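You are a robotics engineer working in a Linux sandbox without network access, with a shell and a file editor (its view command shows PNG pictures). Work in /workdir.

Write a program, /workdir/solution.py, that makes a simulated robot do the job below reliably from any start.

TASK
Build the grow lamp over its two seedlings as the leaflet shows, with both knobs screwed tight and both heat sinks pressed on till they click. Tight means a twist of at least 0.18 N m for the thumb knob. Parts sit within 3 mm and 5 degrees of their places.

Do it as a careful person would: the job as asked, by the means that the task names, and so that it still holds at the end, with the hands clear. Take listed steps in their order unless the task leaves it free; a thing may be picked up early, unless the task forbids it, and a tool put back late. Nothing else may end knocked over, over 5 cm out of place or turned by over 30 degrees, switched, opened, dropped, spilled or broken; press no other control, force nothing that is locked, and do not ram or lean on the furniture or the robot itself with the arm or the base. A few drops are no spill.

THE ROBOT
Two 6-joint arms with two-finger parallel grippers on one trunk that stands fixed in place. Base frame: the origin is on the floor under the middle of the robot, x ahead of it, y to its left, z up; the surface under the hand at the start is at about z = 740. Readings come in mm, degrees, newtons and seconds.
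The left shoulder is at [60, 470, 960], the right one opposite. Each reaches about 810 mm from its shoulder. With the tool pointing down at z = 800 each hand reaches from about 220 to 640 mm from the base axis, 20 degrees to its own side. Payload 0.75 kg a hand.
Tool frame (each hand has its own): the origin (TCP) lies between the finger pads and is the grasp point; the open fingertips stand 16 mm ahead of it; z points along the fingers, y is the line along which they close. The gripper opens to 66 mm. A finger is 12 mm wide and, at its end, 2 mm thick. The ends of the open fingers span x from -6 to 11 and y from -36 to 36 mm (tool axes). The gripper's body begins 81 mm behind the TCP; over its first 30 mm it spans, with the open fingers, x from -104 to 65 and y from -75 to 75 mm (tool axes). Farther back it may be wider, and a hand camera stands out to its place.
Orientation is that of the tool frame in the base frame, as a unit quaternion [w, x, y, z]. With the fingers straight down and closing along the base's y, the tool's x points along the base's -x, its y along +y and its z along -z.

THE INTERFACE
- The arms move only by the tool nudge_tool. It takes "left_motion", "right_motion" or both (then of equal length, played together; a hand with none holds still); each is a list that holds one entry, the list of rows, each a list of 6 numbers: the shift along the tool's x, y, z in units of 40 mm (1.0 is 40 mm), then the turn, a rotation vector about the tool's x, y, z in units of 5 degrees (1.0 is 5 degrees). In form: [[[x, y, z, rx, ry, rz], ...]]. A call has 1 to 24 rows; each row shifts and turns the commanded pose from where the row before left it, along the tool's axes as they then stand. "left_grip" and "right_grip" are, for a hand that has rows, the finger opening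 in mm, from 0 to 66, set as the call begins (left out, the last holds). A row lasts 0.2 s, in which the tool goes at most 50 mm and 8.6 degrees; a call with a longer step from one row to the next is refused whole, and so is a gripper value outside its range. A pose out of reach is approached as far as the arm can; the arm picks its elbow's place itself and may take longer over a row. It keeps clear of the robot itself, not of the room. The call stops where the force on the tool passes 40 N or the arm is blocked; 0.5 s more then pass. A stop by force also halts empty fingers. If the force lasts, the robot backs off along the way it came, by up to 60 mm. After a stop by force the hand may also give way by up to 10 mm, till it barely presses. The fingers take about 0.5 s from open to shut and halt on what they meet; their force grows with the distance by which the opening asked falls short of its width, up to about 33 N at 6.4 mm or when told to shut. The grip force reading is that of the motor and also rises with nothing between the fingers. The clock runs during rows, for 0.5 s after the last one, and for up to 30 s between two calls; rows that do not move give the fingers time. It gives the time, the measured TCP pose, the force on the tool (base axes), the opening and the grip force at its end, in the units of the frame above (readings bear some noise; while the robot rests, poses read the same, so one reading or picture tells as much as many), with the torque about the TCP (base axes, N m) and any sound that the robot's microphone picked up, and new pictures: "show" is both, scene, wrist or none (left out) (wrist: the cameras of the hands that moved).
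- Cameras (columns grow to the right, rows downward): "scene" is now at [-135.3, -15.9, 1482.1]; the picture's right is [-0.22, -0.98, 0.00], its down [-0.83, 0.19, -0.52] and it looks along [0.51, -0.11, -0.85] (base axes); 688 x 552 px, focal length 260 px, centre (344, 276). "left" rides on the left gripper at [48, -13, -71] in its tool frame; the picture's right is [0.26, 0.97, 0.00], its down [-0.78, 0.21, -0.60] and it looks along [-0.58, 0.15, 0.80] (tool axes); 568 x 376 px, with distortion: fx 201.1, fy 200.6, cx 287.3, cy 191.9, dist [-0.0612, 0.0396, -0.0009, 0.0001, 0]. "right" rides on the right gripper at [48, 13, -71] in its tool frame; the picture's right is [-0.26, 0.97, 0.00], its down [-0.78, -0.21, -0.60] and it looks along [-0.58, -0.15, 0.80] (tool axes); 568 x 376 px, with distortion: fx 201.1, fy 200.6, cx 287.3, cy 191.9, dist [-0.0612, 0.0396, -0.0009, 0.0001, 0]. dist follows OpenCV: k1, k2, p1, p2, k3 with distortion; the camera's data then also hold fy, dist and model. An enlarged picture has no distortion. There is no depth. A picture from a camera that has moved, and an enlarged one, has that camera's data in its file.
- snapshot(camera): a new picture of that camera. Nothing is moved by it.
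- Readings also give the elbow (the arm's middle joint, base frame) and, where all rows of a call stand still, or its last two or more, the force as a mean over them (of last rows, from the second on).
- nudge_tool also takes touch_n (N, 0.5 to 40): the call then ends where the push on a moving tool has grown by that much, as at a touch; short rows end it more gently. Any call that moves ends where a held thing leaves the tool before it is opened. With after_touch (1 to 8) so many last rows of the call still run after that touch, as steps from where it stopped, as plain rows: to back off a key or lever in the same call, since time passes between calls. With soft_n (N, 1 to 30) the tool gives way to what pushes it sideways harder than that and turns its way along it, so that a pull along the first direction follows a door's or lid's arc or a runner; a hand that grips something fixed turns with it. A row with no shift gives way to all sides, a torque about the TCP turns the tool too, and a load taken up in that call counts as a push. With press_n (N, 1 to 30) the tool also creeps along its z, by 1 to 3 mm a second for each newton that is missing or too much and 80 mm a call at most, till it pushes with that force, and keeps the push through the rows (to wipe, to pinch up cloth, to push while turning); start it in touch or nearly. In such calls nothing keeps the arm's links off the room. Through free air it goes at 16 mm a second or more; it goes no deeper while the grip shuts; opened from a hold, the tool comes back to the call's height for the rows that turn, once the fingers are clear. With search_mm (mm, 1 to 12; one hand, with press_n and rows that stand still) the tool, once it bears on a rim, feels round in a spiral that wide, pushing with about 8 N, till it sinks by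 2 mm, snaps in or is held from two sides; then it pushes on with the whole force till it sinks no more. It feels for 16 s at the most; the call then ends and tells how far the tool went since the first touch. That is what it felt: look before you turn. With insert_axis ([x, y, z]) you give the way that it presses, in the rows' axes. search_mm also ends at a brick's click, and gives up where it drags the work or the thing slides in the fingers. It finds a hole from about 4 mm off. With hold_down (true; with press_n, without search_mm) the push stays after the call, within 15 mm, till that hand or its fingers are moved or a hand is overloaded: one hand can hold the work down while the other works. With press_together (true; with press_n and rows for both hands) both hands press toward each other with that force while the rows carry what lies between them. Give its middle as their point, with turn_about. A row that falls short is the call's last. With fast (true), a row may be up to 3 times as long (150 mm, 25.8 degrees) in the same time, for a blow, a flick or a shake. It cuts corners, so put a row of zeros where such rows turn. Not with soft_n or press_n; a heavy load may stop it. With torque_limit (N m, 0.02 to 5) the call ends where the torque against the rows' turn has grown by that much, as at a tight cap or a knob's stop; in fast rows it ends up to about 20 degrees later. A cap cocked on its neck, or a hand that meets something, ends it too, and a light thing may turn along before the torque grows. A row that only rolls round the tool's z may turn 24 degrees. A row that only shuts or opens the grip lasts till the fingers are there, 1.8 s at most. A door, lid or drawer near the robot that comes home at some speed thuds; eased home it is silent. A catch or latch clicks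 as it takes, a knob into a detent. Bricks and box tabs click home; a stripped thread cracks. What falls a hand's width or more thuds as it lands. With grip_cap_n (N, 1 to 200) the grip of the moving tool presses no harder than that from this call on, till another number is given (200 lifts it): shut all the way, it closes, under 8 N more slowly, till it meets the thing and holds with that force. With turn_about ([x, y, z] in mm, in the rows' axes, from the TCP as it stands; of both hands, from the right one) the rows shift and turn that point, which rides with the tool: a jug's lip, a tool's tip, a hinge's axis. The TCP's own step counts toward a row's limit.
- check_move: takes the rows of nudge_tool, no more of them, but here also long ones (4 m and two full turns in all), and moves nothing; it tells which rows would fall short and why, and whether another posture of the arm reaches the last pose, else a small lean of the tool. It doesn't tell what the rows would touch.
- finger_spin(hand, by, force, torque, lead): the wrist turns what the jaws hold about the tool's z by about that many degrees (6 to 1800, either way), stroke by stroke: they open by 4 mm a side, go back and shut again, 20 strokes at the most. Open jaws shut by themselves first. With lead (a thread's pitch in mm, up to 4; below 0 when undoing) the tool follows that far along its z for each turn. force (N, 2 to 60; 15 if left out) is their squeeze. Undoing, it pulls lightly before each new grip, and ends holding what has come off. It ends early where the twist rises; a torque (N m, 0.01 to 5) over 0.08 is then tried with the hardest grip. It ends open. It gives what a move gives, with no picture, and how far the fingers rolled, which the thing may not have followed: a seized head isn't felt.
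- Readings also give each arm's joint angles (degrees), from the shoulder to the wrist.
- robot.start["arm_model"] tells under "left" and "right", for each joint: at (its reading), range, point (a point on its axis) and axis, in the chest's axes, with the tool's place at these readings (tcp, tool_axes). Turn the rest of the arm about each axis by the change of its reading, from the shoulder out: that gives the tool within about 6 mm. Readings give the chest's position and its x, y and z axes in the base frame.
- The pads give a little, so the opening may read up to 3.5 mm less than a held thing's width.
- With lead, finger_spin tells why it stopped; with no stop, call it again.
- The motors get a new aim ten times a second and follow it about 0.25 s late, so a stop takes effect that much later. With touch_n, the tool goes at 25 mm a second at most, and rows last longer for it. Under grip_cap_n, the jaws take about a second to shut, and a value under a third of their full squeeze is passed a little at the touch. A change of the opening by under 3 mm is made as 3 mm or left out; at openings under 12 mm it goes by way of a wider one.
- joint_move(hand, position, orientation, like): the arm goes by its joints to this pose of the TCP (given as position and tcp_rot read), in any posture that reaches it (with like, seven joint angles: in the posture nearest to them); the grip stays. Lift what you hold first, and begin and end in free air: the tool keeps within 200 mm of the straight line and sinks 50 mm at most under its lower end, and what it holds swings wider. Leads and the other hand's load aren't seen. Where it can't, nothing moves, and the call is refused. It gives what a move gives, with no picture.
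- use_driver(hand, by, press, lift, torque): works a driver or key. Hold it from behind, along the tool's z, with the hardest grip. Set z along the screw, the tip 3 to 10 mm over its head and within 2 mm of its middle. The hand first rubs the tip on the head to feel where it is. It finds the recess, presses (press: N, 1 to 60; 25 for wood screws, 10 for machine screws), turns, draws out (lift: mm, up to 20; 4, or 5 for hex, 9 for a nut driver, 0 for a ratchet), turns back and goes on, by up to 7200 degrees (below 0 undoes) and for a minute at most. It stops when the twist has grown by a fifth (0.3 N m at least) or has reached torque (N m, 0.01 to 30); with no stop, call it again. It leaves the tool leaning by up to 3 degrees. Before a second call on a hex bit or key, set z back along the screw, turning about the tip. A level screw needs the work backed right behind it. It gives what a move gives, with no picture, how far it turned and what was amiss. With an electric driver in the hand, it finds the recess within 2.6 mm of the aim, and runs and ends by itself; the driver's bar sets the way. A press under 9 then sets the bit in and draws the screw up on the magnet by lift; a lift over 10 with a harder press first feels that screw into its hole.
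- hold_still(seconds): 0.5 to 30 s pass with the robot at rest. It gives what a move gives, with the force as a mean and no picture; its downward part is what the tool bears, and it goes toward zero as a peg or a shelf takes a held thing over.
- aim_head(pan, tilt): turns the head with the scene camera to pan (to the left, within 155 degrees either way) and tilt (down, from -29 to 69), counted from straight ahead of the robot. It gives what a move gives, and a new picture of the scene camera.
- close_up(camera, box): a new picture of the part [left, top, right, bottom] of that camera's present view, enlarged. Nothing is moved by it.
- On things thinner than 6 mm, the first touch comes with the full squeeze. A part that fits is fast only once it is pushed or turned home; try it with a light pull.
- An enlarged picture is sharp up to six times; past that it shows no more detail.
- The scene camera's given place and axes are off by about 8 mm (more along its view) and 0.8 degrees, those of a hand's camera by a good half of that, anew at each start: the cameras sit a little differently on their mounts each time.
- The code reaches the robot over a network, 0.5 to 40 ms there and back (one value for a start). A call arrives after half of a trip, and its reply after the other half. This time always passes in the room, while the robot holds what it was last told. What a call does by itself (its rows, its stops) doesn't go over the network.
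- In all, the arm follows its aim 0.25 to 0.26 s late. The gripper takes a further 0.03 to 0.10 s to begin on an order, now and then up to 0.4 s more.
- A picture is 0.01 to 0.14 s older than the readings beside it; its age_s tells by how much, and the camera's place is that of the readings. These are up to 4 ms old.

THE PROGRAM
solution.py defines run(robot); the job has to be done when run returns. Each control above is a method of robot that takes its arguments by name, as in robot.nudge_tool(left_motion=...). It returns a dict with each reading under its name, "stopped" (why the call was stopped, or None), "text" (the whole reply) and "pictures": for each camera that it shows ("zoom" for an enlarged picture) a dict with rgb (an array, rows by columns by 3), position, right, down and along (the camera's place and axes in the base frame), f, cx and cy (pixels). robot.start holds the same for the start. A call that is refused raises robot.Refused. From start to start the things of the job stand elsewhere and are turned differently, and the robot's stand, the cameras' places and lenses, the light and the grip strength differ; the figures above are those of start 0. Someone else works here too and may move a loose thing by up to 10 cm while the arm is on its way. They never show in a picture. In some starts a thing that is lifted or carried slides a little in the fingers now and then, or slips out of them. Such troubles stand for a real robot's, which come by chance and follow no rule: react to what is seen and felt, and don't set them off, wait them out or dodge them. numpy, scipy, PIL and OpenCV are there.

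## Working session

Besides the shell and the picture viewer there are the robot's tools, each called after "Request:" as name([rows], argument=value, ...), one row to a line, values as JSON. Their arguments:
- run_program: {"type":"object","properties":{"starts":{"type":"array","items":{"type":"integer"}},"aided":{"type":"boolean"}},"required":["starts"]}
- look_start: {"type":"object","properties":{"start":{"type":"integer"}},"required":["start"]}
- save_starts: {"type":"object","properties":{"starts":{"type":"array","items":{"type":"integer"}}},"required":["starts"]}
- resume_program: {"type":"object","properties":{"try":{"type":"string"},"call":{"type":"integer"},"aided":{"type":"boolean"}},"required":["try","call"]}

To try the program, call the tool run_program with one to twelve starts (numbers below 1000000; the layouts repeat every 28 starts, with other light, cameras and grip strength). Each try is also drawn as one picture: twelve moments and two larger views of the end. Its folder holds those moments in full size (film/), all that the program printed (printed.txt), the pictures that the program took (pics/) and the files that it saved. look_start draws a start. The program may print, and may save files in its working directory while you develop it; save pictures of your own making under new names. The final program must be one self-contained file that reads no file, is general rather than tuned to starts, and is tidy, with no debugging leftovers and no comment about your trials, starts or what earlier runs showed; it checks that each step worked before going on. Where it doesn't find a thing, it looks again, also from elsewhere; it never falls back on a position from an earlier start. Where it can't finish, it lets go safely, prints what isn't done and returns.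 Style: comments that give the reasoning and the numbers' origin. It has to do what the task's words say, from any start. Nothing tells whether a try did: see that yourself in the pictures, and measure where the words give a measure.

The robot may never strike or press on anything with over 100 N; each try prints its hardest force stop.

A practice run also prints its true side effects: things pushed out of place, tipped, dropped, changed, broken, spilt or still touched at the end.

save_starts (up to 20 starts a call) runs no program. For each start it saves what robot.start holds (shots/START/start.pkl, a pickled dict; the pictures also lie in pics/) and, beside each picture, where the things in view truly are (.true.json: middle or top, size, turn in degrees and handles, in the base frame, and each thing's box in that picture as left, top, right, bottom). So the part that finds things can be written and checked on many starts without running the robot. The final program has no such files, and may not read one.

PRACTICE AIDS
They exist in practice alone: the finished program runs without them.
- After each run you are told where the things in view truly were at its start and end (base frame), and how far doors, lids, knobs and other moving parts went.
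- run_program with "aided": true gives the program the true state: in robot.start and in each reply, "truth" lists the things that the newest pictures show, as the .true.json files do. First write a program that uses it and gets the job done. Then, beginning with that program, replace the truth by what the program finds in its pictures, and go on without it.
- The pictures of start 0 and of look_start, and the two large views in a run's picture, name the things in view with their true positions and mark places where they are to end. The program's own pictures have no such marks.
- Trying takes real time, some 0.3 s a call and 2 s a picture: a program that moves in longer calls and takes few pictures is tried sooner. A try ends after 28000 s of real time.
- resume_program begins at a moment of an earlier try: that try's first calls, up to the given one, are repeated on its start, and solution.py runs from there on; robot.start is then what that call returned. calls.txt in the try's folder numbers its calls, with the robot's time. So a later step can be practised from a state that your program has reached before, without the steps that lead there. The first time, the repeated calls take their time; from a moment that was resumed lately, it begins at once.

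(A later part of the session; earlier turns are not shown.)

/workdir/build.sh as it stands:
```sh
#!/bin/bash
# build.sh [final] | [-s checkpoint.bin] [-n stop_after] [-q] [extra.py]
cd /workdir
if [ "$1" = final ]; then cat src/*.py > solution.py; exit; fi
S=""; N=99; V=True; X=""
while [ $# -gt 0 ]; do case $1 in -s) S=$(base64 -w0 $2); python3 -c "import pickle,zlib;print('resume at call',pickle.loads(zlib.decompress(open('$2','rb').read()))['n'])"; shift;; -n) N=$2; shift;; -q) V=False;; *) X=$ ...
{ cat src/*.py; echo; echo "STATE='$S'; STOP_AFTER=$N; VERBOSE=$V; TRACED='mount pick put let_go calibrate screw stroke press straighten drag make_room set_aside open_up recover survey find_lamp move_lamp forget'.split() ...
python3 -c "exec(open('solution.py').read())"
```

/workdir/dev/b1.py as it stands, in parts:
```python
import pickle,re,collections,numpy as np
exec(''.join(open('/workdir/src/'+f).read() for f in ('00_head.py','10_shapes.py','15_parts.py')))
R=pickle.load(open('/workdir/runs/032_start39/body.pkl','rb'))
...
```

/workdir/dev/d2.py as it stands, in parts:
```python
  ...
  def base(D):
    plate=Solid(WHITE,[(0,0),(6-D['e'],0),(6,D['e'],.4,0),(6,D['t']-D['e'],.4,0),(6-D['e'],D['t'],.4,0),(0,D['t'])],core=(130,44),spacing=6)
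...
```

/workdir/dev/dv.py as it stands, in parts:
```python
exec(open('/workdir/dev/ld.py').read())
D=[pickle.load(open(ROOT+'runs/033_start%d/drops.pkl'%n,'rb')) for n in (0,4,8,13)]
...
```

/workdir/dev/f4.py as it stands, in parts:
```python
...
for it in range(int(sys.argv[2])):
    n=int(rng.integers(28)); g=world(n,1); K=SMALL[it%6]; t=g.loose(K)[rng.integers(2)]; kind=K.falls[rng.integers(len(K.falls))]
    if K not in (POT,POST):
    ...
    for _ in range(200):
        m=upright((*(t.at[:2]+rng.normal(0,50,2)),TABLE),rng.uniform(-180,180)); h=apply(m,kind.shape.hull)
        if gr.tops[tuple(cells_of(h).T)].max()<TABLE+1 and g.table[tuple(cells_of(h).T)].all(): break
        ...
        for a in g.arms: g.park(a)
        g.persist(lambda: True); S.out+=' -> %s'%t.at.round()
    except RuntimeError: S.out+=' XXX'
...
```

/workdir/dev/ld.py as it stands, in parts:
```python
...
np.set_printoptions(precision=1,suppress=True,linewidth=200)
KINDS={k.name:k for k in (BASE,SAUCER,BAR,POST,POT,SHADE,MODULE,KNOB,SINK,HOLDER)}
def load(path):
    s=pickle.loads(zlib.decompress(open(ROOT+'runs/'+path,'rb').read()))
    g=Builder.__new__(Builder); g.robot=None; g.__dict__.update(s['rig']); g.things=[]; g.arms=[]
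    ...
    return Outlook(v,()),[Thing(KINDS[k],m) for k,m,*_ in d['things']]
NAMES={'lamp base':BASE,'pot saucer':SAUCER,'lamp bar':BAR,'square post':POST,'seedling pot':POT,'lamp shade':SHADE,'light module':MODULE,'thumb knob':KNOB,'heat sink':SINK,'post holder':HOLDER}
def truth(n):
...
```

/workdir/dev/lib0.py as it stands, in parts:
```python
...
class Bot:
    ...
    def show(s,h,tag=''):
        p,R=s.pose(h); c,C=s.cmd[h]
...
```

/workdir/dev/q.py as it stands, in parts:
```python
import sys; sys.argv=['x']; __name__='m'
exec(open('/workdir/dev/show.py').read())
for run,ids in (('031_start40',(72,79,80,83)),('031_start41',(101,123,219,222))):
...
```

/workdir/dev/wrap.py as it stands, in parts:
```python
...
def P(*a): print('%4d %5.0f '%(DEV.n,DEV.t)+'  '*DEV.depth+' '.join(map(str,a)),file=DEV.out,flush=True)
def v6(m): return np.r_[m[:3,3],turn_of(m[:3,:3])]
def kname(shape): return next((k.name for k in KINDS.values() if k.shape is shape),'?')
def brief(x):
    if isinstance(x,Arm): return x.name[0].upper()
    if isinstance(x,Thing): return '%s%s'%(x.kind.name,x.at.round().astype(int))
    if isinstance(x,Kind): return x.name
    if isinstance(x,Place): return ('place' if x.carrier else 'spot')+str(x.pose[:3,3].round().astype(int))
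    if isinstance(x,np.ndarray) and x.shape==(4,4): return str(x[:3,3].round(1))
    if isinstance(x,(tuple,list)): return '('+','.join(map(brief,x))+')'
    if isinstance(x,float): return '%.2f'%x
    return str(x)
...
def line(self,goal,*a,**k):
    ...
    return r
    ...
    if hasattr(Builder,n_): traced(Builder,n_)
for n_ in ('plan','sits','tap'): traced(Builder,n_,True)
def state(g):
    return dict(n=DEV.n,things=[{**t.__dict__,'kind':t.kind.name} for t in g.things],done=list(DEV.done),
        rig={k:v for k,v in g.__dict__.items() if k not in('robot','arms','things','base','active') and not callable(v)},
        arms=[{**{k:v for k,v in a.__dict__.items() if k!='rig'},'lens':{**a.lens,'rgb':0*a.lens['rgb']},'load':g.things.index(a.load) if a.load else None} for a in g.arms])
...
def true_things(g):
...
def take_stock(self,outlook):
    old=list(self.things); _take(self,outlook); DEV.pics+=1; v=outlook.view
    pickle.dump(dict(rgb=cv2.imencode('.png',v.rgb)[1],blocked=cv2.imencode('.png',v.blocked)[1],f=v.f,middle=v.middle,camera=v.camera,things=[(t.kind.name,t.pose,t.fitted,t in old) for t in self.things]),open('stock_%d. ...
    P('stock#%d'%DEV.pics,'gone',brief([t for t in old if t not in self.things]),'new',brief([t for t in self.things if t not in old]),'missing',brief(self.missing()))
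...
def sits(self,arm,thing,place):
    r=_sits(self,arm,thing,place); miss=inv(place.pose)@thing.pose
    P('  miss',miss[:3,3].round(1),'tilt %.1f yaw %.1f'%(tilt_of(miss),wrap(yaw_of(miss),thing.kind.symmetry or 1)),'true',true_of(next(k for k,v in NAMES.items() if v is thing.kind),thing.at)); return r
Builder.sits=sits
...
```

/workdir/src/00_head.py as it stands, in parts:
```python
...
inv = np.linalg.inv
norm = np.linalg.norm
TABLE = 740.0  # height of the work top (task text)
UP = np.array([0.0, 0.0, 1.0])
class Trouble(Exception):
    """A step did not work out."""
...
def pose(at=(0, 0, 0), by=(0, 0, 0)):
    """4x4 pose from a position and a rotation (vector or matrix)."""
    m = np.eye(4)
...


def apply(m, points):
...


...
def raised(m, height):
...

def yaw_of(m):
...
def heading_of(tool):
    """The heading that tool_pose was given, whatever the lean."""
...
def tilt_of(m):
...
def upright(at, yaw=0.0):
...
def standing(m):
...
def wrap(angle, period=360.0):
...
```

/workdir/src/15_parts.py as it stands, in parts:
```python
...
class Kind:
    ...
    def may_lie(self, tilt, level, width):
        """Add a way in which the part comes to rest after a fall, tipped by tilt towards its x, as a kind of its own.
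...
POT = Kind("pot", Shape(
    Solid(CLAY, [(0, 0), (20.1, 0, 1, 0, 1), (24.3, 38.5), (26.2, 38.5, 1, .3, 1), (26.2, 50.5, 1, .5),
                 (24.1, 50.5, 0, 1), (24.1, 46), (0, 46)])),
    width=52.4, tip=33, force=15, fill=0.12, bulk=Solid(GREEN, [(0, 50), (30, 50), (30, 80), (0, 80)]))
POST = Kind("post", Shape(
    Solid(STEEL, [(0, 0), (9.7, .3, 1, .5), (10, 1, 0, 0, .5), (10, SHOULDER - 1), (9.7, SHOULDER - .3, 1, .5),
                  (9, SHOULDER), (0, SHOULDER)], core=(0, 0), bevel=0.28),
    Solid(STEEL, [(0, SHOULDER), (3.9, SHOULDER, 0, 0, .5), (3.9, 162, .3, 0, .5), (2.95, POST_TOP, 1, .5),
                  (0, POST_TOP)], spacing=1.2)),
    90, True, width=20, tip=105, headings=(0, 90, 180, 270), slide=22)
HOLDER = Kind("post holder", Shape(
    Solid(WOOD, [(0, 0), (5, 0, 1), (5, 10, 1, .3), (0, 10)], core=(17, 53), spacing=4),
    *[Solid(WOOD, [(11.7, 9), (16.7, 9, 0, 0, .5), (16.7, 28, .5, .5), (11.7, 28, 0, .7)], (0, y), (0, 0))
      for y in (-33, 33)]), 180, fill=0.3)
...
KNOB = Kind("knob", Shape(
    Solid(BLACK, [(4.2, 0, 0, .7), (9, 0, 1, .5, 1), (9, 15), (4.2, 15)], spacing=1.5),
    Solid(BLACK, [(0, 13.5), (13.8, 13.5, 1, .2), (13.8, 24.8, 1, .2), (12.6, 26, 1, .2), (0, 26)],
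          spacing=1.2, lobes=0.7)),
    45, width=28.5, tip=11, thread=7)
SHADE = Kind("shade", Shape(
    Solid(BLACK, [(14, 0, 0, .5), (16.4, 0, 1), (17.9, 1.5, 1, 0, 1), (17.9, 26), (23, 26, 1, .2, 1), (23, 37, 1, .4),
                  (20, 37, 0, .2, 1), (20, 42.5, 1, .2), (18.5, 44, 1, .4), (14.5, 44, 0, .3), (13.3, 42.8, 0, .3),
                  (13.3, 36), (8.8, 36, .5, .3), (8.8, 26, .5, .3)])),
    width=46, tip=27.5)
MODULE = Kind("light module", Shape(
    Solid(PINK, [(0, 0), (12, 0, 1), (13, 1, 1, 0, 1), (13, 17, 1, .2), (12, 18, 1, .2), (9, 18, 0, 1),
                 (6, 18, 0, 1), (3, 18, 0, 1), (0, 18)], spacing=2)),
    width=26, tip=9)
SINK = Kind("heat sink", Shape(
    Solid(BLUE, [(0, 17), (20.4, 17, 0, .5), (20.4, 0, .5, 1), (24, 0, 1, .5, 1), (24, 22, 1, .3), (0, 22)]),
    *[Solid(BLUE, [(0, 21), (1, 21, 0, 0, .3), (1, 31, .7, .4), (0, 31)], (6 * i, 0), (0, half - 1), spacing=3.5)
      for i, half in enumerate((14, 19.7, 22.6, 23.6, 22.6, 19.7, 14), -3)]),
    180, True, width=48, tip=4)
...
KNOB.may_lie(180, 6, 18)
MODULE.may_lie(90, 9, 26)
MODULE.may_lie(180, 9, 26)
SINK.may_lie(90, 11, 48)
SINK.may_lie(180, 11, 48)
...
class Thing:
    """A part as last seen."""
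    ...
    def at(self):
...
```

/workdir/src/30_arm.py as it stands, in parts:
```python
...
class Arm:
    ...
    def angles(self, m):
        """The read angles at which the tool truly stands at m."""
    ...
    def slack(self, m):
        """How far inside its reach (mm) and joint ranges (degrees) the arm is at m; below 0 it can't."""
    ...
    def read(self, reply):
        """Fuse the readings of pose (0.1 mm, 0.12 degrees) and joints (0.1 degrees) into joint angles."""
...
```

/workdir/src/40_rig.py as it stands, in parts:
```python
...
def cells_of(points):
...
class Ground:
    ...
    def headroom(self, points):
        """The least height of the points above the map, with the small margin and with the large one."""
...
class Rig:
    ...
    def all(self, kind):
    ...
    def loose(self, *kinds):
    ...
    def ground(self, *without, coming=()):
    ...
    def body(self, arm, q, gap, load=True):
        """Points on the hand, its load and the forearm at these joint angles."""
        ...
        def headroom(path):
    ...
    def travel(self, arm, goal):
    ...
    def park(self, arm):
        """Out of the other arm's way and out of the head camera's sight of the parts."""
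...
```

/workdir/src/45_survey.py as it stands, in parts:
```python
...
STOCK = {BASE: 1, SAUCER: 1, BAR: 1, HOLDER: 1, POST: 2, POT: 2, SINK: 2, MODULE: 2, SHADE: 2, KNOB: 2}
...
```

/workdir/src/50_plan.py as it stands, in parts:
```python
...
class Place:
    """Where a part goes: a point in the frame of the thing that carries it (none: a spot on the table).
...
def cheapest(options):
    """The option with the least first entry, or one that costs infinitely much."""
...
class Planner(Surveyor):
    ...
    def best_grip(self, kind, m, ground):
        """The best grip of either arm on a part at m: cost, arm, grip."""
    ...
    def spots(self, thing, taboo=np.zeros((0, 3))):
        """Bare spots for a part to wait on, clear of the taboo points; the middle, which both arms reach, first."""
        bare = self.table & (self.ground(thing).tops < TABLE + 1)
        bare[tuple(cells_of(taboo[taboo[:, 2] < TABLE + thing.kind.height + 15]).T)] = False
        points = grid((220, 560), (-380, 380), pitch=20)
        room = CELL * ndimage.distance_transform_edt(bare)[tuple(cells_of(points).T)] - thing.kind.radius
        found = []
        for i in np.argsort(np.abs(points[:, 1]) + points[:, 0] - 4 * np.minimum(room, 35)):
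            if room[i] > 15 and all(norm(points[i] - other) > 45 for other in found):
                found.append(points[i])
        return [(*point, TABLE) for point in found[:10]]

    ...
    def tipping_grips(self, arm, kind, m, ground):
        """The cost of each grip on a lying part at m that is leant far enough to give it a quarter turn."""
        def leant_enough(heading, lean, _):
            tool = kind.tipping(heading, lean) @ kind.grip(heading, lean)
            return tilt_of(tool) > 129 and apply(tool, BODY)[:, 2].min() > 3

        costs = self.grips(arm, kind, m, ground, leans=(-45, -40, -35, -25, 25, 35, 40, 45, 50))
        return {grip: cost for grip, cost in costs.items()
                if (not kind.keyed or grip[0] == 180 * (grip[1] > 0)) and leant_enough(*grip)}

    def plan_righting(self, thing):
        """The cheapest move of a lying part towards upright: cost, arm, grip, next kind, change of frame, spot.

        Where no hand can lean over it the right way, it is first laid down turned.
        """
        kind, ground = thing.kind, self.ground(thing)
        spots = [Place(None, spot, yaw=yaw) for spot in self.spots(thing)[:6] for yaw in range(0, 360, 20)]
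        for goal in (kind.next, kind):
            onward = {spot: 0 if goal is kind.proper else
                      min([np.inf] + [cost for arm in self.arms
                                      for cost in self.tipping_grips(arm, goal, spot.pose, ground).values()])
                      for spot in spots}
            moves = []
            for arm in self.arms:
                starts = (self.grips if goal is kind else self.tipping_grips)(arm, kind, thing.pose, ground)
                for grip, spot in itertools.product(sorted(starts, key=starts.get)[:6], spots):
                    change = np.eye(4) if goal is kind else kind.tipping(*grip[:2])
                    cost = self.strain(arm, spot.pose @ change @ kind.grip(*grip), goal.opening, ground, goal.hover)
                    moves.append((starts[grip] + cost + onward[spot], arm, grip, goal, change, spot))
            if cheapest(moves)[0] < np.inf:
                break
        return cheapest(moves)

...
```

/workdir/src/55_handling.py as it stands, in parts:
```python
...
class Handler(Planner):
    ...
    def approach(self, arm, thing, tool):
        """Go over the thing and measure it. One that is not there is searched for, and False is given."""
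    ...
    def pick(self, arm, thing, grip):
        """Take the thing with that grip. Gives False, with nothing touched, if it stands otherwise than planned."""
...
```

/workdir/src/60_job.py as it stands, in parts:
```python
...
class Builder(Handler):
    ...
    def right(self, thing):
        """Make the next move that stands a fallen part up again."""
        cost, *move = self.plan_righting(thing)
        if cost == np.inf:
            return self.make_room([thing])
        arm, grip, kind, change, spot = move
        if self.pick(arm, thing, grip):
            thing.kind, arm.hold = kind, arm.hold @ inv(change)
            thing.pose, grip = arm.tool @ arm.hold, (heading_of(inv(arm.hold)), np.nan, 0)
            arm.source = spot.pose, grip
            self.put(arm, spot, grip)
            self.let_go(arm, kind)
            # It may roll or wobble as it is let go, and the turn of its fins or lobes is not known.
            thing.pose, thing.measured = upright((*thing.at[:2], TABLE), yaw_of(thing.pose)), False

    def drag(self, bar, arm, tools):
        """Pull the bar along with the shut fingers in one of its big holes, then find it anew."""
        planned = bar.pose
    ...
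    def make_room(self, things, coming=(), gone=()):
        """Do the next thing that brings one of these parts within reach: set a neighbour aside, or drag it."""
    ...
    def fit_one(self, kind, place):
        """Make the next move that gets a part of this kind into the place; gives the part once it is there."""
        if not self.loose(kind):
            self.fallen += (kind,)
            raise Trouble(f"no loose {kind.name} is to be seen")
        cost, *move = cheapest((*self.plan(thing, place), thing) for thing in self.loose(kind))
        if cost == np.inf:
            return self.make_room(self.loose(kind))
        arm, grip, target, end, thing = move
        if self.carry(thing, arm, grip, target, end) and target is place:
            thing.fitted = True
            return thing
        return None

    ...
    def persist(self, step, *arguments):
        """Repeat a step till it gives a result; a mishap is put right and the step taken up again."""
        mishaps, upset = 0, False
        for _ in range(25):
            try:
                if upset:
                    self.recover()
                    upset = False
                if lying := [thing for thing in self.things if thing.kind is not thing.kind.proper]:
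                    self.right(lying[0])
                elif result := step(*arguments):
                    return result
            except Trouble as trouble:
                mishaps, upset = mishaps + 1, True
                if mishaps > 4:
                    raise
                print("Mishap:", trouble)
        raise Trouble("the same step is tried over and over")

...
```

```bash
cd /workdir; python3 - <<'E'
def sub(f,a,b):
    s=open('src/'+f).read(); assert s.count(a)==1,(f,a,s.count(a)); open('src/'+f,'w').write(s.replace(a,b))
f='50_plan.py'
sub(f,"tilt_of(tool) > 129 and","tilt_of(tool) > 127 and")
sub(f,"leans=(-45, -40, -35, -25, 25, 35, 40, 45, 50))","leans=(-50, -45, -40, -35, -25, 25, 35, 40, 45, 50))")
sub(f,'''            onward = {spot: 0 if goal is kind.proper else
                      min([np.inf] + [cost for arm in self.arms
                                      for cost in self.tipping_grips(arm, goal, spot.pose, ground).values()])
                      for spot in spots}
''','''            onward = {spot: min([np.inf if goal is kind else 12] + [
                cost for arm in self.arms if goal is not kind.proper
                for cost in self.tipping_grips(arm, goal, spot.pose, ground).values()]) for spot in spots}
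''')
sub(f,'''                for grip, spot in itertools.product(sorted(starts, key=starts.get)[:6], spots):
''','''                # What can be done with the part afterwards depends on the lean alone.
                by_lean = {grip[1]: grip for grip in sorted(starts, key=starts.get, reverse=True)}
                for grip, spot in itertools.product(by_lean.values(), spots):
''')
sub(f,"for yaw in range(0, 360, 20)]\n        for goal","for yaw in range(0, 360, 20)]\n        for goal")
f='15_parts.py'
sub(f,"MODULE.may_lie(90, 9, 26)","MODULE.may_lie(90, 12, 26)")
sub(f,"SINK.may_lie(90, 11, 48)","SINK.may_lie(90, 14, 48)")
f='60_job.py'
sub(f,'''        """Make the next move that stands a fallen part up again."""
        cost, *move = self.plan_righting(thing)
        if cost == np.inf:
            return self.make_room([thing])
''','''        """Make the next move that stands a fallen part up again; tells whether there is one."""
        cost, *move = self.plan_righting(thing)
        if cost == np.inf:
            return False
''')
sub(f,'''yaw_of(thing.pose)), False

''','''yaw_of(thing.pose)), False
        return True

''')
sub(f,'''                if lying := [thing for thing in self.things if thing.kind is not thing.kind.proper]:
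                    self.right(lying[0])
                elif result := step(*arguments):
''','''                if any(self.right(thing) for thing in self.things if thing.kind is not thing.kind.proper):
                    continue
                if result := step(*arguments):
''')
sub(f,'''        if not self.loose(kind):
            self.fallen += (kind,)
            raise Trouble(f"no loose {kind.name} is to be seen")
''','''        if not self.loose(kind, *kind.falls):
            self.fallen += (kind,)
            raise Trouble(f"no loose {kind.name} is to be seen")
''')
sub(f,"return self.make_room(self.loose(kind))","return self.make_room(self.loose(kind, *kind.falls))")
E
sed -i "s/g.persist(lambda: True); S.out/g.persist(lambda: t.kind is K or g.make_room([t])); S.out/" dev/f4.py
cd dev; export OMP_NUM_THREADS=1; timeout 400 python3 f4.py 1 36 > /tmp/a.txt 2>&1 & timeout 400 python3 f4.py 2 36 > /tmp/b.txt 2>&1; wait; cat /tmp/a.txt /tmp/b.txt | grep -v Mishap | cut -c1-150
```

```text
13 post/90 [608. 169.] 161: XXX | 0s
 6 pot/81 [320. 337.] -32: pot:l0> pot:l-35? pot:l-35> -> [320. 140. 740.] | 2s
18 knob/90 [ 587. -260.] -61: kno:r0? kno:r0> kno:r-40? kno:r-40> -> [ 300. -120.  740.] | 4s
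 0 shade/180 [ 639. -240.] -131: sha:r-50> sha:r35? sha:r0> sha:l35? sha:l35> -> [300. 180. 740.] | 5s
10 light module/180 [325. 239.] -79: mod:l-40> mod:l5> mod:l50> -> [340.  60. 740.] | 4s
 5 heat sink/90 [ 534. -442.] -122: sin:r15? sin:r15> sin:l-40? sin:l-40> -> [360. 120. 740.] | 5s
 9 post/90 [582. 419.] 150: pos:l0? pos:l0> XXX | 4s
11 pot/81 [502. 302.] -126: pos:l0? pot:l5> pot:r35> -> [ 300. -300.  740.] | 6s
15 knob/90 [ 584. -345.] 108: kno:r50? kno:r35> kno:l-40> -> [340. 100. 740.] | 2s
19 shade/78 [ 397. -337.] 130: sha:r35? sha:r35> -> [ 300. -120.  740.] | 0s
23 light module/90 [270.  11.] 150: mod:l5> mod:l50> -> [300. 120. 740.] | 3s
13 heat sink/180 [321.  27.] -91: sin:l45> sin:l0> sin:l-40? sin:l-40> -> [300. 160. 740.] | 5s
19 post/90 [663. 164.] -85: XXX | 0s
15 pot/81 [342. 222.] 111: pot:l0> pot:l-35? pot:l-35> -> [360. 220. 740.] | 3s
 7 knob/180 [ 563. -281.] -87: kno:r-40> kno:r0> kno:r-40> -> [ 300. -120.  740.] | 5s
15 shade/180 [ 741. -178.] -44: sha:r-50> sha:r-35? sha:r35> -> [ 340. -140.  740.] | 2s
 1 light module/90 [286. 390.] 122: mod:l5> mod:l50? mod:l0> mod:l50> -> [300. 120. 740.] | 5s
18 heat sink/180 [ 265. -245.] 27: sin:r-45> sin:l-40? sin:l5> sin:r-40? sin:l-40> -> [340. 100. 740.] | 5s
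 3 post/90 [518. 291.] 96: XXX | 0s
22 pot/81 [319. 234.] -35: pot:l-35> -> [320. 160. 740.] | 0s
20 knob/68 [ 445. -226.] -96: kno:r0? kno:r0? kno:r5> kno:l25> -> [340. 120. 740.] | 5s
23 shade/180 [ 538. -266.] 45: sha:r-50> sha:l0? sha:l0> sha:r35> -> [ 300. -180.  740.] | 6s
22 light module/180 [ 457. -150.] 158: mod:r-40> mod:l15? mod:r0> mod:l50? mod:l0> mod:l50> -> [280.  40. 740.] | 8s
14 heat sink/90 [ 450. -148.] -50: sin:r0? sin:r0> sin:r-40> -> [ 360. -160.  740.] | 3s
24 post/90 [547. 238.] -20: pos:l0? pos:l0> XXX | 4s
20 pot/81 [475. 242.] -70: pot:l-35? pot:l25> pot:r-35? pot:l35> -> [340. 180. 740.] | 2s
12 knob/68 [ 415. -136.] 110: kno:r0> kno:l25> -> [340. 120. 740.] | 2s
 7 shade/180 [ 606. -314.] -170: sha:r-50> sha:r35? sha:r0> sha:r-35> -> [300. 180. 740.] | 4s
 3 light module/90 [334. 374.] 104: mod:l0? mod:l0> mod:l50? mod:l0> mod:l50? mod:l0> mod:l50? mod:l0> mod:l50> -> [300. 180. 740.] | 10s
10 heat sink/180 [ 394. -392.] -89: sin:r45> sin:r0> sin:r-40> -> [ 300. -120.  740.] | 4s
15 post/90 [521. 186.] -167: XXX | 0s
25 pot/81 [492. 174.] 3: pos:l30? pos:l35> pos:l0> pot:l0? pot:l0> pot:l35? pot:l35> -> [340. 200. 740.] | 14s
20 knob/180 [ 474. -213.] -163: kno:r-40> kno:l45> kno:l-40? kno:l-40> -> [400.   0. 740.] | 3s
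20 shade/78 [ 619. -227.] 106: XXX | 1s
 9 light module/180 [479. -57.] -137: sha:r10> mod:r45> mod:l-40> XXX | 42s
23 heat sink/90 [ 356. -284.] -86: sin:r0> sin:r-40> -> [ 300. -180.  740.] | 2s
23 post/90 [507. 286.] 47: XXX | 0s
26 pot/81 [404. 346.] -112: pot:l45? pot:l40> pot:l35? pot:l35> -> [300. 180. 740.] | 2s
 9 knob/68 [338. -40.] -65: kno:r-35? kno:r-35> -> [340. 120. 740.] | 1s
14 shade/180 [ 414. -168.] 138: sha:r-50> sha:l35> -> [360. 220. 740.] | 2s
14 light module/90 [378. -14.] 5: mod:l20? mod:l0> mod:l50> -> [340. 120. 740.] | 5s
23 heat sink/180 [ 335. -249.] 141: sin:r45> sin:r0> sin:r-40? sin:r0> sin:r-40> -> [ 300. -180.  740.] | 6s
12 post/90 [634. 250.] 37: XXX | 0s
 4 pot/81 [363. 386.] -144: pot:l0? pot:l0> pot:l-35> -> [300. 180. 740.] | 4s
 7 knob/68 [ 629. -243.] 157: kno:r25> -> [ 300. -120.  740.] | 1s
13 shade/180 [ 455. -263.] 2: sha:r-50> sha:r0> sha:l35> -> [320. 140. 740.] | 5s
15 light module/180 [345. 174.] -164: mod:l-40> mod:l0> mod:l50? mod:l5> mod:l50? mod:l0> mod:l50? mod:l5> mod:l50> -> [280. 120. 740.] | 11s
 6 heat sink/90 [294.  79.] -175: sin:l0> sin:l-40? sin:l-45> -> [300. 160. 740.] | 2s
 0 post/90 [594. 227.] -19: pos:l20> XXX | 2s
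 7 pot/81 [419. 200.] -48: pot:l15? pot:l20> pot:r-35> -> [360. 180. 740.] | 4s
21 knob/68 [ 268. -220.] -21: kno:r25> -> [ 300. -180.  740.] | 0s
 0 shade/78 [ 287. -379.] 147: sha:r5> sha:l35> -> [300. 180. 740.] | 3s
13 light module/90 [ 438. -235.] 97: sha:r0? sha:r0> kno:r0> XXX | 16s
 1 heat sink/90 [ 307. -219.] 105: sin:l50> -> [300. 180. 740.] | 0s
 7 post/90 [529. 192.] 116: pos:l20> pot:l0> pot:l0> XXX | 8s
21 pot/81 [477. 259.] 170: pos:l0> pot:l0> pot:l-35> -> [400. 280. 740.] | 5s
10 knob/90 [ 319. -228.] 21: kno:r0> kno:r-40> -> [ 300. -120.  740.] | 2s
27 shade/180 [ 697. -279.] -75: sha:r-50? sha:r-50> sha:r-35> -> [400. 120. 740.] | 3s
14 light module/180 [352. 304.] -106: mod:l-40> mod:l50> -> [340. 120. 740.] | 2s
 0 heat sink/90 [ 456. -214.] -137: XXX | 1s
 3 post/90 [447. 398.] 50: pos:l0? pos:l0> pot:l0> XXX | 6s
16 pot/81 [297. 332.] 69: pot:l0> pot:l-35> -> [300. 140. 740.] | 2s
 8 knob/180 [ 644. -229.] 24: kno:r50> kno:l0? kno:l0> kno:l-40? kno:l0> kno:l-40? kno:l-40> -> [300. 120. 740.] | 8s
 6 shade/180 [ 456. -243.] -27: sha:r15> sha:r-50> sha:r0> sha:r35> -> [ 300. -240.  740.] | 19s
12 light module/180 [396. 313.] 6: mod:l50> mod:l0> mod:r50? mod:r50> -> [ 340. -140.  740.] | 4s
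18 heat sink/180 [ 313. -283.] -109: sin:r50> sin:l-40? sin:l5> sin:r-40? sin:l-40> -> [340. 100. 740.] | 5s
 4 post/90 [404. 295.] -174: pot:l0> pos:l0> XXX | 6s
18 pot/81 [460. 245.] 71: XXX | 1s
15 knob/90 [ 285. -209.] -11: kno:r0> kno:r-40? kno:r-40> -> [ 300. -120.  740.] | 2s
13 shade/78 [ 517. -316.] -114: sha:r0> sha:l35> -> [320. 140. 740.] | 2s
26 light module/180 [ 398. -178.] -84: mod:r25> mod:l-40> [slack -5 put] [slack -5 lower] [slack -5 lower] [slack -5 lower] [slack -6 lower] [slack -6
17 heat sink/90 [321. -86.] -118: sin:r10> sin:r-45> -> [ 320. -140.  740.] | 3s
```

```bash
cd /workdir; python3 - <<'E'
def sub(f,a,b):
    s=open('src/'+f).read(); assert s.count(a)==1,(f,a,s.count(a)); open('src/'+f,'w').write(s.replace(a,b))
f='50_plan.py'
sub(f,"[tuple(cells_of(points).T)] - thing.kind.radius","[tuple(cells_of(points).T)] - thing.kind.proper.radius")
sub(f,'''        spots = [Place(None, spot, yaw=yaw) for spot in self.spots(thing)[:6] for yaw in range(0, 360, 20)]
        for goal in (kind.next, kind):
''','''        bare = self.table & (ground.wide < TABLE + 1)
        for goal in (kind.next, kind):
            spots = [Place(None, spot, yaw=yaw) for spot in self.spots(thing) for yaw in range(0, 360, 20)
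                     if bare[tuple(cells_of(apply(upright(spot, yaw), goal.shape.hull)).T)].all()]
''')
E
grep "slack" /tmp/b.txt | cut -c1-900;  sed -i "s/K=SMALL\[it%6\]/K=SMALL[it%6 if len(sys.argv)<4 else int(sys.argv[3])]/" dev/f4.py
cd dev; export OMP_NUM_THREADS=1; timeout 400 python3 f4.py 1 16 0 > /tmp/a.txt 2>&1 & timeout 400 python3 f4.py 2 16 1 > /tmp/b.txt 2>&1; wait; cat /tmp/a.txt /tmp/b.txt | grep -v Mishap | cut -c1-150
```

```text
26 light module/180 [ 398. -178.] -84: mod:r25> mod:l-40> [slack -5 put] [slack -5 lower] [slack -5 lower] [slack -5 lower] [slack -6 lower] [slack -6 lower] [slack -6 lower] [slack -6 let_go] [slack -6 let_go] mod:l0? mod:l0> mod:l50> -> [280. 140. 740.] | 26s
13 post/90 [608. 169.] 161: XXX | 0s
 6 post/90 [567. 277.] -32: XXX | 0s
18 post/90 [571. 312.] 173: XXX | 1s
20 post/90 [510. 264.] -80: XXX | 0s
20 post/90 [571. 240.] -14: XXX | 0s
10 post/90 [513. 133.] 3: XXX | 1s
18 post/90 [630. 263.] -111: XXX | 1s
15 post/90 [546. 215.] 52: XXX | 1s
 7 post/90 [603. 183.] 68: XXX | 1s
20 post/90 [551. 261.] -85: XXX | 0s
15 post/90 [383. 211.] -43: pot:l0> pot:l0> XXX | 8s
 0 post/90 [689. 148.] -153: XXX | 0s
25 post/90 [492. 161.] -133: XXX | 1s
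 3 post/90 [378. 305.] -152: pos:l10> pos:r40> -> [ 280. -200.  740.] | 1s
 2 post/90 [544. 208.] 167: XXX | 0s
13 post/90 [394. 150.] 69: pot:l0> pot:l0> pos:l0> pos:l40> -> [280. 240. 740.] | 7s
23 pot/81 [321. 291.] -146: pot:l0> pot:l-40> -> [ 360. -140.  740.] | 3s
 9 pot/81 [459. 353.] 22: pos:l0? pos:l0> pot:l0> pot:l-35> -> [ 340. -200.  740.] | 10s
 7 pot/81 [447. 219.] 65: pot:l10> pot:l-35> -> [300. 180. 740.] | 3s
10 pot/81 [417. 172.] -65: pot:l0? pos:l0> pot:l0> pot:l-35> -> [300.  80. 740.] | 9s
25 pot/81 [397. 109.] 51: pot:l10> pot:l-40> -> [ 300. -180.  740.] | 3s
12 pot/81 [506. 384.] 130: XXX | 2s
 5 pot/81 [366. 246.] -15: XXX | 2s
 7 pot/81 [614. 237.] 170: pos:l5> pot:l20> pot:l35> -> [300. 240. 740.] | 6s
21 pot/81 [518. 272.] -109: pos:l0> pos:l0> pot:l35> -> [400. 200. 740.] | 9s
27 pot/81 [418. 144.] -172: pot:l35? pot:l35> -> [380. 240. 740.] | 1s
23 pot/81 [405. 267.] -4: pot:l0> pot:l-40> -> [ 360. -140.  740.] | 3s
17 pot/81 [647. 302.] -73: pos:l35> pot:l15> pot:l-35> -> [300. 180. 740.] | 6s
13 pot/81 [404. 106.] -21: pot:l5> pot:r35> -> [ 300. -160.  740.] | 3s
21 pot/81 [346. 268.] -104: pot:l35> -> [300. 240. 740.] | 1s
27 pot/81 [501. 241.] -113: pot:l0? pot:l0> pot:r35> -> [ 400. -120.  740.] | 4s
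 2 pot/81 [350. 117.] 171: pot:l35? pot:l0> pot:l-35> -> [300.  60. 740.] | 4s
```

```bash
cd /workdir; sed -i "s/rng.normal(0,50,2)/rng.normal(0,90 if K is POST else 50,2)/; s/h=apply(m,kind.shape.hull)/h=apply(m,np.linspace(kind.shape.hull,kind.shape.hull*(0,1,1),9).reshape(-1,3))/" dev/f4.py
cd dev; export OMP_NUM_THREADS=1; timeout 400 python3 f4.py 1 16 0 > /tmp/a.txt 2>&1 & timeout 400 python3 f4.py 2 16 0 > /tmp/b.txt 2>&1; wait; cat /tmp/a.txt /tmp/b.txt | grep -v Mishap | cut -c1-150
```

```text
13 post/90 [641. 182.] 161: pos:l15? pos:l10> pos:r40> -> [ 300. -180.  740.] | 1s
 6 post/90 [636.  60.] 80: XXX | 0s
 8 post/90 [633. 214.] -103: XXX | 1s
24 post/90 [656. 358.] -120: pos:l-40? pos:l10> pos:l40> -> [300. 240. 740.] | 1s
 4 post/90 [358. 241.] -103: pos:l40> -> [280. 200. 740.] | 1s
 7 post/90 [702. 338.] 36: XXX | 1s
 7 post/90 [377. 212.] 110: pos:l5> pos:l45> -> [300. 200. 740.] | 1s
25 post/90 [443.  92.] 160: pos:l0> pos:l0> pos:l40? pos:l45> -> [280. 180. 740.] | 4s
 2 post/90 [684. 166.] 27: XXX | 0s
12 post/90 [671. 250.] -76: XXX | 1s
 0 post/90 [606. 276.] 167: XXX | 0s
 2 post/90 [728. 287.] 109: XXX | 0s
 9 post/90 [585. 429.] 11: XXX | 0s
18 post/90 [504. 323.] 12: XXX | 1s
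 6 post/90 [714. 412.] 103: XXX | 0s
 6 post/90 [857. 463.] 4: XXX | 0s
23 post/90 [709. 366.] -112: XXX | 0s
24 post/90 [435. 428.] -162: XXX | 0s
20 post/90 [603. 338.] 16: XXX | 0s
16 post/90 [696. 395.] -110: XXX | 0s
13 post/90 [426. 212.] 159: XXX | 0s
17 post/90 [436. 299.] -156: pos:l0> pos:l40> -> [300. 180. 740.] | 1s
23 post/90 [742. 362.] -82: XXX | 0s
 7 post/90 [859. 353.] -92: XXX | 1s
15 post/90 [357. 222.] -101: pot:l0> pos:l5> pos:r40> -> [ 300. -220.  740.] | 5s
 8 post/90 [631. 184.] 84: XXX | 1s
14 post/90 [405. 380.] -55: pos:l40? pos:l0> pos:l-40> -> [ 420. -140.  740.] | 1s
 3 post/90 [359. 262.] 80: pos:l0> pos:r40> -> [ 280. -200.  740.] | 1s
14 post/90 [442. 358.] -120: pos:l0> pos:l-40> -> [ 420. -140.  740.] | 1s
 4 post/90 [390. 408.] -6: XXX | 0s
 9 post/90 [553. 386.] -31: XXX | 0s
22 post/90 [720. 452.] -78: XXX | 0s
```

```bash
cd /workdir; python3 - <<'E'
s=open('dev/wrap.py').read()
s=s.replace("NAMES={'lamp base'","KINDS.update({'%s/%d'%(k.name,round(tilt_of(f.shape.frame))):f for k in list(KINDS.values()) for f in k.falls})\nKEY={k:n for n,k in KINDS.items()}\nNAMES={'lamp base'",1)
s=s.replace("return next((k.name for k in KINDS.values() if k.shape is shape),'?')","return next((n for n,k in KINDS.items() if k.shape is shape),'?')")
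s=s.replace("return '%s%s'%(x.kind.name,","return '%s%s'%(KEY[x.kind],").replace("if isinstance(x,Kind): return x.name","if isinstance(x,Kind): return KEY.get(x,x.name)")
s=s.replace("{**t.__dict__,'kind':t.kind.name}","{**t.__dict__,'kind':KEY[t.kind]}").replace("k not in('robot','arms','things','base','active')","k not in('robot','arms','things','base','active','fallen','phantoms','sought')")
s=s.replace("things=[(t.kind.name,t.pose,t.fitted","things=[(KEY[t.kind],t.pose,t.fitted").replace("if v is thing.kind),thing.at)","if v is thing.kind.proper),thing.at)")
s=s.replace("for n_ in ('plan','sits','tap')","for n_ in ('plan','sits','tap','plan_righting')")
open('dev/wrap.py','w').write(s)
for f in ('dev/show.py','dev/ld.py'):
    s=open(f).read()
    s=s.replace("KNOB,SINK,HOLDER)}\n","KNOB,SINK,HOLDER)}\nKINDS.update({'%s/%d'%(k.name,round(tilt_of(f.shape.frame))):f for k in list(KINDS.values()) for f in k.falls})\n",1); open(f,'w').write(s)
E
cat > dev/e_right.py <<'E'
def experiment(g):
    rng=np.random.default_rng(int(g.base.at[0]*10))
    for K in rng.permutation(np.array([POT,SHADE,KNOB,MODULE,SINK,POST],object)):
        try:
            def take():
                c,arm,grip,t=cheapest((*g.best_grip(K,t.pose,g.ground(t)),t) for t in g.loose(K) if g.best_grip(K,t.pose,g.ground(t))[0]<np.inf)
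                return g.pick(arm,t,grip) and (arm,t)
            arm,t=g.persist(take)
            goal=None
            for _ in range(400):
                spots=g.spots(t); spot=np.array(spots[rng.integers(len(spots))])
                if spot[0]<(330 if _<200 else 290): continue
                lean=rng.choice([45,60,80])*rng.choice([-1,1]); h=rng.uniform(30,60)
                m=upright(spot+h*UP,rng.uniform(0,360))@pose(by=(0,0,-heading_of(inv(arm.hold))))
                m=upright(spot+h*UP,rng.uniform(0,360))@pose(by=(0,lean,0))@pose(by=(0,0,-heading_of(inv(arm.hold))))@inv(arm.hold)
                if arm.slack(m)>3 and g.ground().headroom(g.body(arm,arm.angles(m),arm.gap))[1]>8: goal=m; break
            if goal is not None: g.travel(arm,goal)
            P('DROPPING',K.name,t.at); state=[0]
            def drop():
                if not state[0]:
                    state[0]=1; load=arm.load; arm.load=None; arm.grip(K.width+8,rows=3); arm.line(raised(arm.tool,40)); arm.load=load; arm.grip(0,rows=4)
                if len(g.all(K))<2: raise Trouble('not seen')
                if len(g.loose(K))<2: return g.make_room(g.loose(*K.falls))
                # a last look at each
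                for o in g.loose(K):
                    if not o.measured and norm(o.at-first[0].at)>5 and norm(o.at-first[1].at)>5:
                        c,*r=g.best_grip(K,o.pose,g.ground(o))
                        if c<np.inf and not g.approach(r[0],o,standing(o.pose)@K.grip(*r[1])): return False
                return True
            first=[Thing(K,o.pose) for o in g.loose(K)]
            g.persist(drop); r='ok'
        except Trouble as e:
            r='FAIL %s'%e
            for a in g.arms: a.load=None
            g.things=[o for o in g.things if o.kind is o.kind.proper]; STOCK[K]=len(g.all(K))
        for a in g.arms: g.park(a)
        name=next(k for k,v in NAMES.items() if v is K)
        msg=('RESULT',K.name,r,[(x['centre'],x['tilt']) for x in true_things(g) if x['name']==name]); P(*msg); print(*msg)
E
./build.sh dev/e_right.py
```

```text
(no output)
```

Request:
run_program(starts=[8,13,20,25], aided=true)

```text
start 8: the program ran to its end; ended at 1829 s after 636 calls; force stops 0; side effects: none; picture: runs/034_start8/film.png
truly, at the start (base frame, mm): lamp base middle [451.0, 15.0, 759.0], turned -91.0 degrees; pot saucer middle [322.0, 21.0, 757.0], turned -88.0 degrees; lamp bar middle [598.0, -34.0, 747.0], turned -94.0 degrees; square post middle [497.0, 201.0, 832.0], turned -93.0 degrees; seedling pot middle [410.0, 237.0, 780.0], turned -172.0 degrees; lamp shade middle [485.0, -321.0, 762.0], turned 14.0 degrees; light module middle [275.0, 209.0, 749.0], turned 78.0 degrees; square post middle [563.0, 197.0, 832.0], turned -93.0 degrees; seedling pot middle [543.0, 292.0, 780.0], turned 95.0 degrees; lamp shade middle [700.0, -200.0, 762.0], turned 26.0 degrees; light module middle [454.0, -160.0, 749.0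], turned 23.0 degrees; thumb knob middle [508.0, -258.0, 753.0], turned 147.0 degrees; heat sink middle [389.0, -252.0, 755.0], turned -110.0 degrees; thumb knob middle [611.0, -225.0, 753.0], turned -133.0 degrees; heat sink middle [342.0, -130.0, 755.0], turned -130.0 degrees; filter cartridge middle [325.0, -402.0, 756.0], turned 90.0 degrees
truly, at the end (base frame, mm): 
truly, parts that move: brown carton right bottom flap turns from 90 (shut) to 0 (open) degrees: -0 at the start, -0 to -0 on the way, -0 at the end
Mishap: the pot slipped out of the fingers
RESULT pot ok [([410.0, 237.0, 780.0], 0), ([352.0, -189.0, 780.0], 0)]
Mishap: the heat sink slipped out of the fingers
RESULT heat sink ok [([365.0, 195.0, 755.0], 0), ([341.0, -129.0, 755.0], 0)]
Mishap: the shade slipped out of the fingers
RESULT shade ok [([421.0, -245.0, 762.0], 0), ([700.0, -200.0, 762.0], 0)]
Mishap: the light module slipped out of the fingers
RESULT light module ok [([271.0, 210.0, 749.0], 0), ([470.0, -158.0, 749.0], 0)]
Mishap: the post slipped out of the fingers
Mishap: no grip reaches the post
Mishap: not seen
RESULT post ok [([469.0, 46.0, 769.0], 94), ([561.0, 197.0, 832.0], 0)]
Mishap: the knob slipped out of the fingers
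Mishap: not seen
Mishap: not seen
Mishap: not seen
RESULT knob FAIL not seen []

start 13: the program ran to its end; ended at 1954 s after 870 calls; force stops 0; side effects: none; picture: runs/034_start13/film.png
truly, at the start (base frame, mm): lamp base middle [435.0, -77.0, 759.0], turned -89.0 degrees; pot saucer middle [303.0, -101.0, 757.0], turned 81.0 degrees; lamp bar middle [570.0, -87.0, 747.0], turned -83.0 degrees; square post middle [501.0, 150.0, 832.0], turned -88.0 degrees; seedling pot middle [332.0, 141.0, 780.0], turned -36.0 degrees; lamp shade middle [453.0, -419.0, 762.0], turned 63.0 degrees; light module middle [258.0, 49.0, 749.0], turned 30.0 degrees; square post middle [567.0, 152.0, 832.0], turned -88.0 degrees; seedling pot middle [426.0, 141.0, 780.0], turned 86.0 degrees; lamp shade middle [492.0, -287.0, 762.0], turned 6.0 degrees; light module middle [315.0, -251.0, 749.0], turned 2.0 degrees; thumb knob middle [582.0, -397.0, 753.0], turned -47.0 degrees; heat sink middle [327.0, -365.0, 755.0], turned -1.0 degrees; thumb knob middle [391.0, -294.0, 753.0], turned -4.0 degrees; heat sink middle [327.0, 49.0, 755.0], turned -83.0 degrees; humidifier tank middle [485.0, -532.0, 790.0], turned 90.0 degrees
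truly, at the end (base frame, mm): lamp base middle [435.0, -77.0, 759.0], turned -89.0 degrees; pot saucer middle [303.0, -101.0, 757.0], turned 81.0 degrees; lamp bar middle [570.0, -87.0, 747.0], turned -83.0 degrees; square post middle [280.0, 279.0, 822.0], turned 118.0 degrees; seedling pot middle [289.0, -304.0, 780.0], turned -133.0 degrees; lamp shade middle [453.0, -419.0, 762.0], turned 63.0 degrees; light module middle [388.0, 73.0, 753.0], turned -33.0 degrees; square post middle [567.0, 152.0, 832.0], turned -88.0 degrees; seedling pot middle [300.0, 214.0, 780.0], turned 160.0 degrees; lamp shade middle [395.0, 132.0, 762.0], turned 41.0 degrees; light module middle [315.0, -251.0, 749.0], turned 2.0 degrees; thumb knob middle [582.0, -397.0, 753.0], turned -47.0 degrees; heat sink middle [327.0, -365.0, 755.0], turned -1.0 degrees; thumb knob middle [369.0, -247.0, 754.0], turned -154.0 degrees; heat sink middle [297.0, 54.0, 755.0], turned 134.0 degrees; filter cartridge middle [325.0, -502.0, 756.0], turned 90.0 degrees
truly, parts that move: brown carton back bottom flap turns from 90 (shut) to 0 (open) degrees: 0 at the start, 0 to 0 on the way, 0 at the end
Mishap: the pot slipped out of the fingers
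RESULT pot ok [([289.0, -304.0, 780.0], 0), ([426.0, 141.0, 780.0], 0)]
Mishap: the light module slipped out of the fingers
Mishap: no grip reaches the light module
Mishap: no grip reaches the light module
Mishap: no grip reaches the light module
RESULT light module FAIL no grip reaches the light module [([369.0, 88.0, 753.0], 90), ([315.0, -251.0, 749.0], 0)]
Mishap: the shade slipped out of the fingers
Mishap: not seen
Mishap: not seen
Mishap: not seen
RESULT shade FAIL not seen [([453.0, -419.0, 762.0], 0), ([371.0, 114.0, 767.0], 119)]
Mishap: the heat sink slipped out of the fingers
RESULT heat sink ok [([327.0, -365.0, 755.0], 0), ([398.0, 154.0, 755.0], 0)]
Mishap: the post slipped out of the fingers
RESULT post ok [([280.0, 279.0, 822.0], 0), ([567.0, 152.0, 832.0], 0)]
Mishap: the knob slipped out of the fingers
Mishap: no grip reaches the knob
Mishap: no grip reaches the knob
Mishap: no grip reaches the knob
RESULT knob FAIL no grip reaches the knob [([582.0, -397.0, 753.0], 0), ([369.0, -247.0, 754.0], 90)]

start 20: the program ran to its end; ended at 1728 s after 782 calls; force stops 0; side effects: none; picture: runs/034_start20/film.png
truly, at the start (base frame, mm): lamp base middle [495.0, 10.0, 759.0], turned -90.0 degrees; pot saucer middle [353.0, 9.0, 757.0], turned -86.0 degrees; lamp bar middle [616.0, 70.0, 747.0], turned -92.0 degrees; square post middle [538.0, 266.0, 832.0], turned -83.0 degrees; seedling pot middle [450.0, 234.0, 780.0], turned -81.0 degrees; lamp shade middle [656.0, -245.0, 762.0], turned 137.0 degrees; light module middle [357.0, 247.0, 749.0], turned 84.0 degrees; square post middle [604.0, 273.0, 832.0], turned -83.0 degrees; seedling pot middle [693.0, 284.0, 780.0], turned 0.0 degrees; lamp shade middle [575.0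, -185.0, 762.0], turned -74.0 degrees; light module middle [358.0, -132.0, 749.0], turned -36.0 degrees; thumb knob middle [490.0, -206.0, 753.0], turned -15.0 degrees; heat sink middle [450.0, -271.0, 755.0], turned 160.0 degrees; thumb knob middle [520.0, -332.0, 753.0], turned 22.0 degrees; heat sink middle [362.0, -235.0, 755.0], turned 176.0 degrees; filter cartridge middle [375.0, -402.0, 756.0], turned 90.0 degrees
truly, at the end (base frame, mm): lamp base middle [495.0, 10.0, 759.0], turned -90.0 degrees; pot saucer middle [353.0, 10.0, 757.0], turned -86.0 degrees; lamp bar middle [616.0, 70.0, 747.0], turned -92.0 degrees; square post middle [326.0, 220.0, 822.0], turned -80.0 degrees; seedling pot middle [348.0, 319.0, 780.0], turned 172.0 degrees; lamp shade middle [656.0, -245.0, 762.0], turned 137.0 degrees; light module middle [357.0, 247.0, 749.0], turned 84.0 degrees; square post middle [603.0, 274.0, 832.0], turned -84.0 degrees; seedling pot middle [693.0, 284.0, 780.0], turned 0.0 degrees; lamp shade middle [403.0, -171.0, 762.0], turned -15.0 degrees; light module middle [325.0, -126.0, 749.0], turned 58.0 degrees; thumb knob middle [478.0, -183.0, 753.0], turned -46.0 degrees; heat sink middle [419.0, -303.0, 755.0], turned 75.0 degrees; thumb knob middle [520.0, -332.0, 753.0], turned 22.0 degrees; heat sink middle [362.0, -235.0, 755.0], turned 176.0 degrees; float keeper middle [365.0, -455.0, 747.0], turned 90.0 degrees
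truly, parts that move: brown carton right bottom flap turns from 90 (shut) to 0 (open) degrees: -0 at the start, -0 to -0 on the way, -0 at the end
Mishap: the knob slipped out of the fingers
RESULT knob ok [([479.0, -181.0, 753.0], 0), ([520.0, -332.0, 753.0], 0)]
Mishap: the shade slipped out of the fingers
RESULT shade FAIL the same step is tried over and over []
Mishap: the heat sink slipped out of the fingers
RESULT heat sink ok [([419.0, -303.0, 755.0], 0), ([362.0, -235.0, 755.0], 0)]
Mishap: the light module slipped out of the fingers
RESULT light module ok [([357.0, 247.0, 749.0], 0), ([325.0, -126.0, 749.0], 0)]
Mishap: the pot slipped out of the fingers
RESULT pot ok [([348.0, 319.0, 780.0], 0), ([693.0, 284.0, 780.0], 0)]
Mishap: the post slipped out of the fingers
RESULT post ok [([326.0, 220.0, 822.0], 0), ([603.0, 274.0, 832.0], 0)]

start 25: the program ran to its end; ended at 1491 s after 636 calls; force stops 0; side effects: none; picture: runs/034_start25/film.png
truly, at the start (base frame, mm): lamp base middle [438.0, -152.0, 759.0], turned -90.0 degrees; pot saucer middle [325.0, -90.0, 757.0], turned -90.0 degrees; lamp bar middle [545.0, -69.0, 747.0], turned -92.0 degrees; square post middle [502.0, 118.0, 832.0], turned -95.0 degrees; seedling pot middle [502.0, 191.0, 780.0], turned 73.0 degrees; lamp shade middle [583.0, -305.0, 762.0], turned 86.0 degrees; light module middle [264.0, 66.0, 749.0], turned -175.0 degrees; square post middle [568.0, 112.0, 832.0], turned -95.0 degrees; seedling pot middle [343.0, 73.0, 780.0], turned -48.0 degrees; lamp shade middle [623.0, -420.0, 762.0], turned -122.0 degrees; light module middle [409.0, -324.0, 749.0], turned 37.0 degrees; thumb knob middle [468.0, -337.0, 753.0], turned -30.0 degrees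; heat sink middle [503.0, -412.0, 755.0], turned 98.0 degrees; thumb knob middle [322.0, -397.0, 753.0], turned 49.0 degrees; heat sink middle [294.0, -262.0, 755.0], turned 176.0 degrees; post holder middle [535.0, 115.0, 754.0], turned -95.0 degrees
truly, at the end (base frame, mm): lamp base middle [438.0, -152.0, 759.0], turned -90.0 degrees; pot saucer middle [325.0, -91.0, 757.0], turned -90.0 degrees; lamp bar middle [548.0, -69.0, 747.0], turned -94.0 degrees; square post middle [319.0, -300.0, 822.0], turned 41.0 degrees; seedling pot middle [502.0, 191.0, 780.0], turned 73.0 degrees; lamp shade middle [280.0, -359.0, 762.0], turned -7.0 degrees; light module middle [264.0, 66.0, 749.0], turned -175.0 degrees; square post middle [568.0, 112.0, 832.0], turned -95.0 degrees; seedling pot middle [448.0, 163.0, 780.0], turned 2.0 degrees; lamp shade middle [623.0, -420.0, 762.0], turned -122.0 degrees; light module middle [357.0, 202.0, 749.0], turned 69.0 degrees; thumb knob middle [476.0, 31.0, 754.0], turned -138.0 degrees; heat sink middle [503.0, -412.0, 755.0], turned 98.0 degrees; thumb knob middle [322.0, -397.0, 753.0], turned 49.0 degrees; heat sink middle [398.0, 77.0, 755.0], turned -133.0 degrees; filter cartridge middle [325.0, -502.0, 756.0], turned 90.0 degrees
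truly, parts that move: brown carton back bottom flap turns from 90 (shut) to 0 (open) degrees: 0 at the start, 0 to 0 on the way, 0 at the end; brown carton right bottom flap turns from 90 (shut) to 0 (open) degrees: -0 at the start, -0 to -0 on the way, -0 at the end
Mishap: the pot slipped out of the fingers
RESULT pot ok [([502.0, 191.0, 780.0], 0), ([299.0, 141.0, 780.0], 0)]
Mishap: the heat sink slipped out of the fingers
RESULT heat sink ok [([503.0, -412.0, 755.0], 0), ([398.0, 77.0, 755.0], 0)]
Mishap: the shade slipped out of the fingers
RESULT shade ok [([280.0, -359.0, 762.0], 0), ([623.0, -420.0, 762.0], 0)]
Mishap: the knob slipped out of the fingers
Mishap: no grip reaches the knob
Mishap: no grip reaches the knob
Mishap: not seen
RESULT knob FAIL not seen [([476.0, 31.0, 754.0], 90), ([322.0, -397.0, 753.0], 0)]
Mishap: the post slipped out of the fingers
RESULT post ok [([319.0, -300.0, 822.0], 0), ([568.0, 112.0, 832.0], 0)]
Mishap: the light module slipped out of the fingers
RESULT light module ok [([264.0, 66.0, 749.0], 0), ([357.0, 202.0, 749.0], 0)]
```

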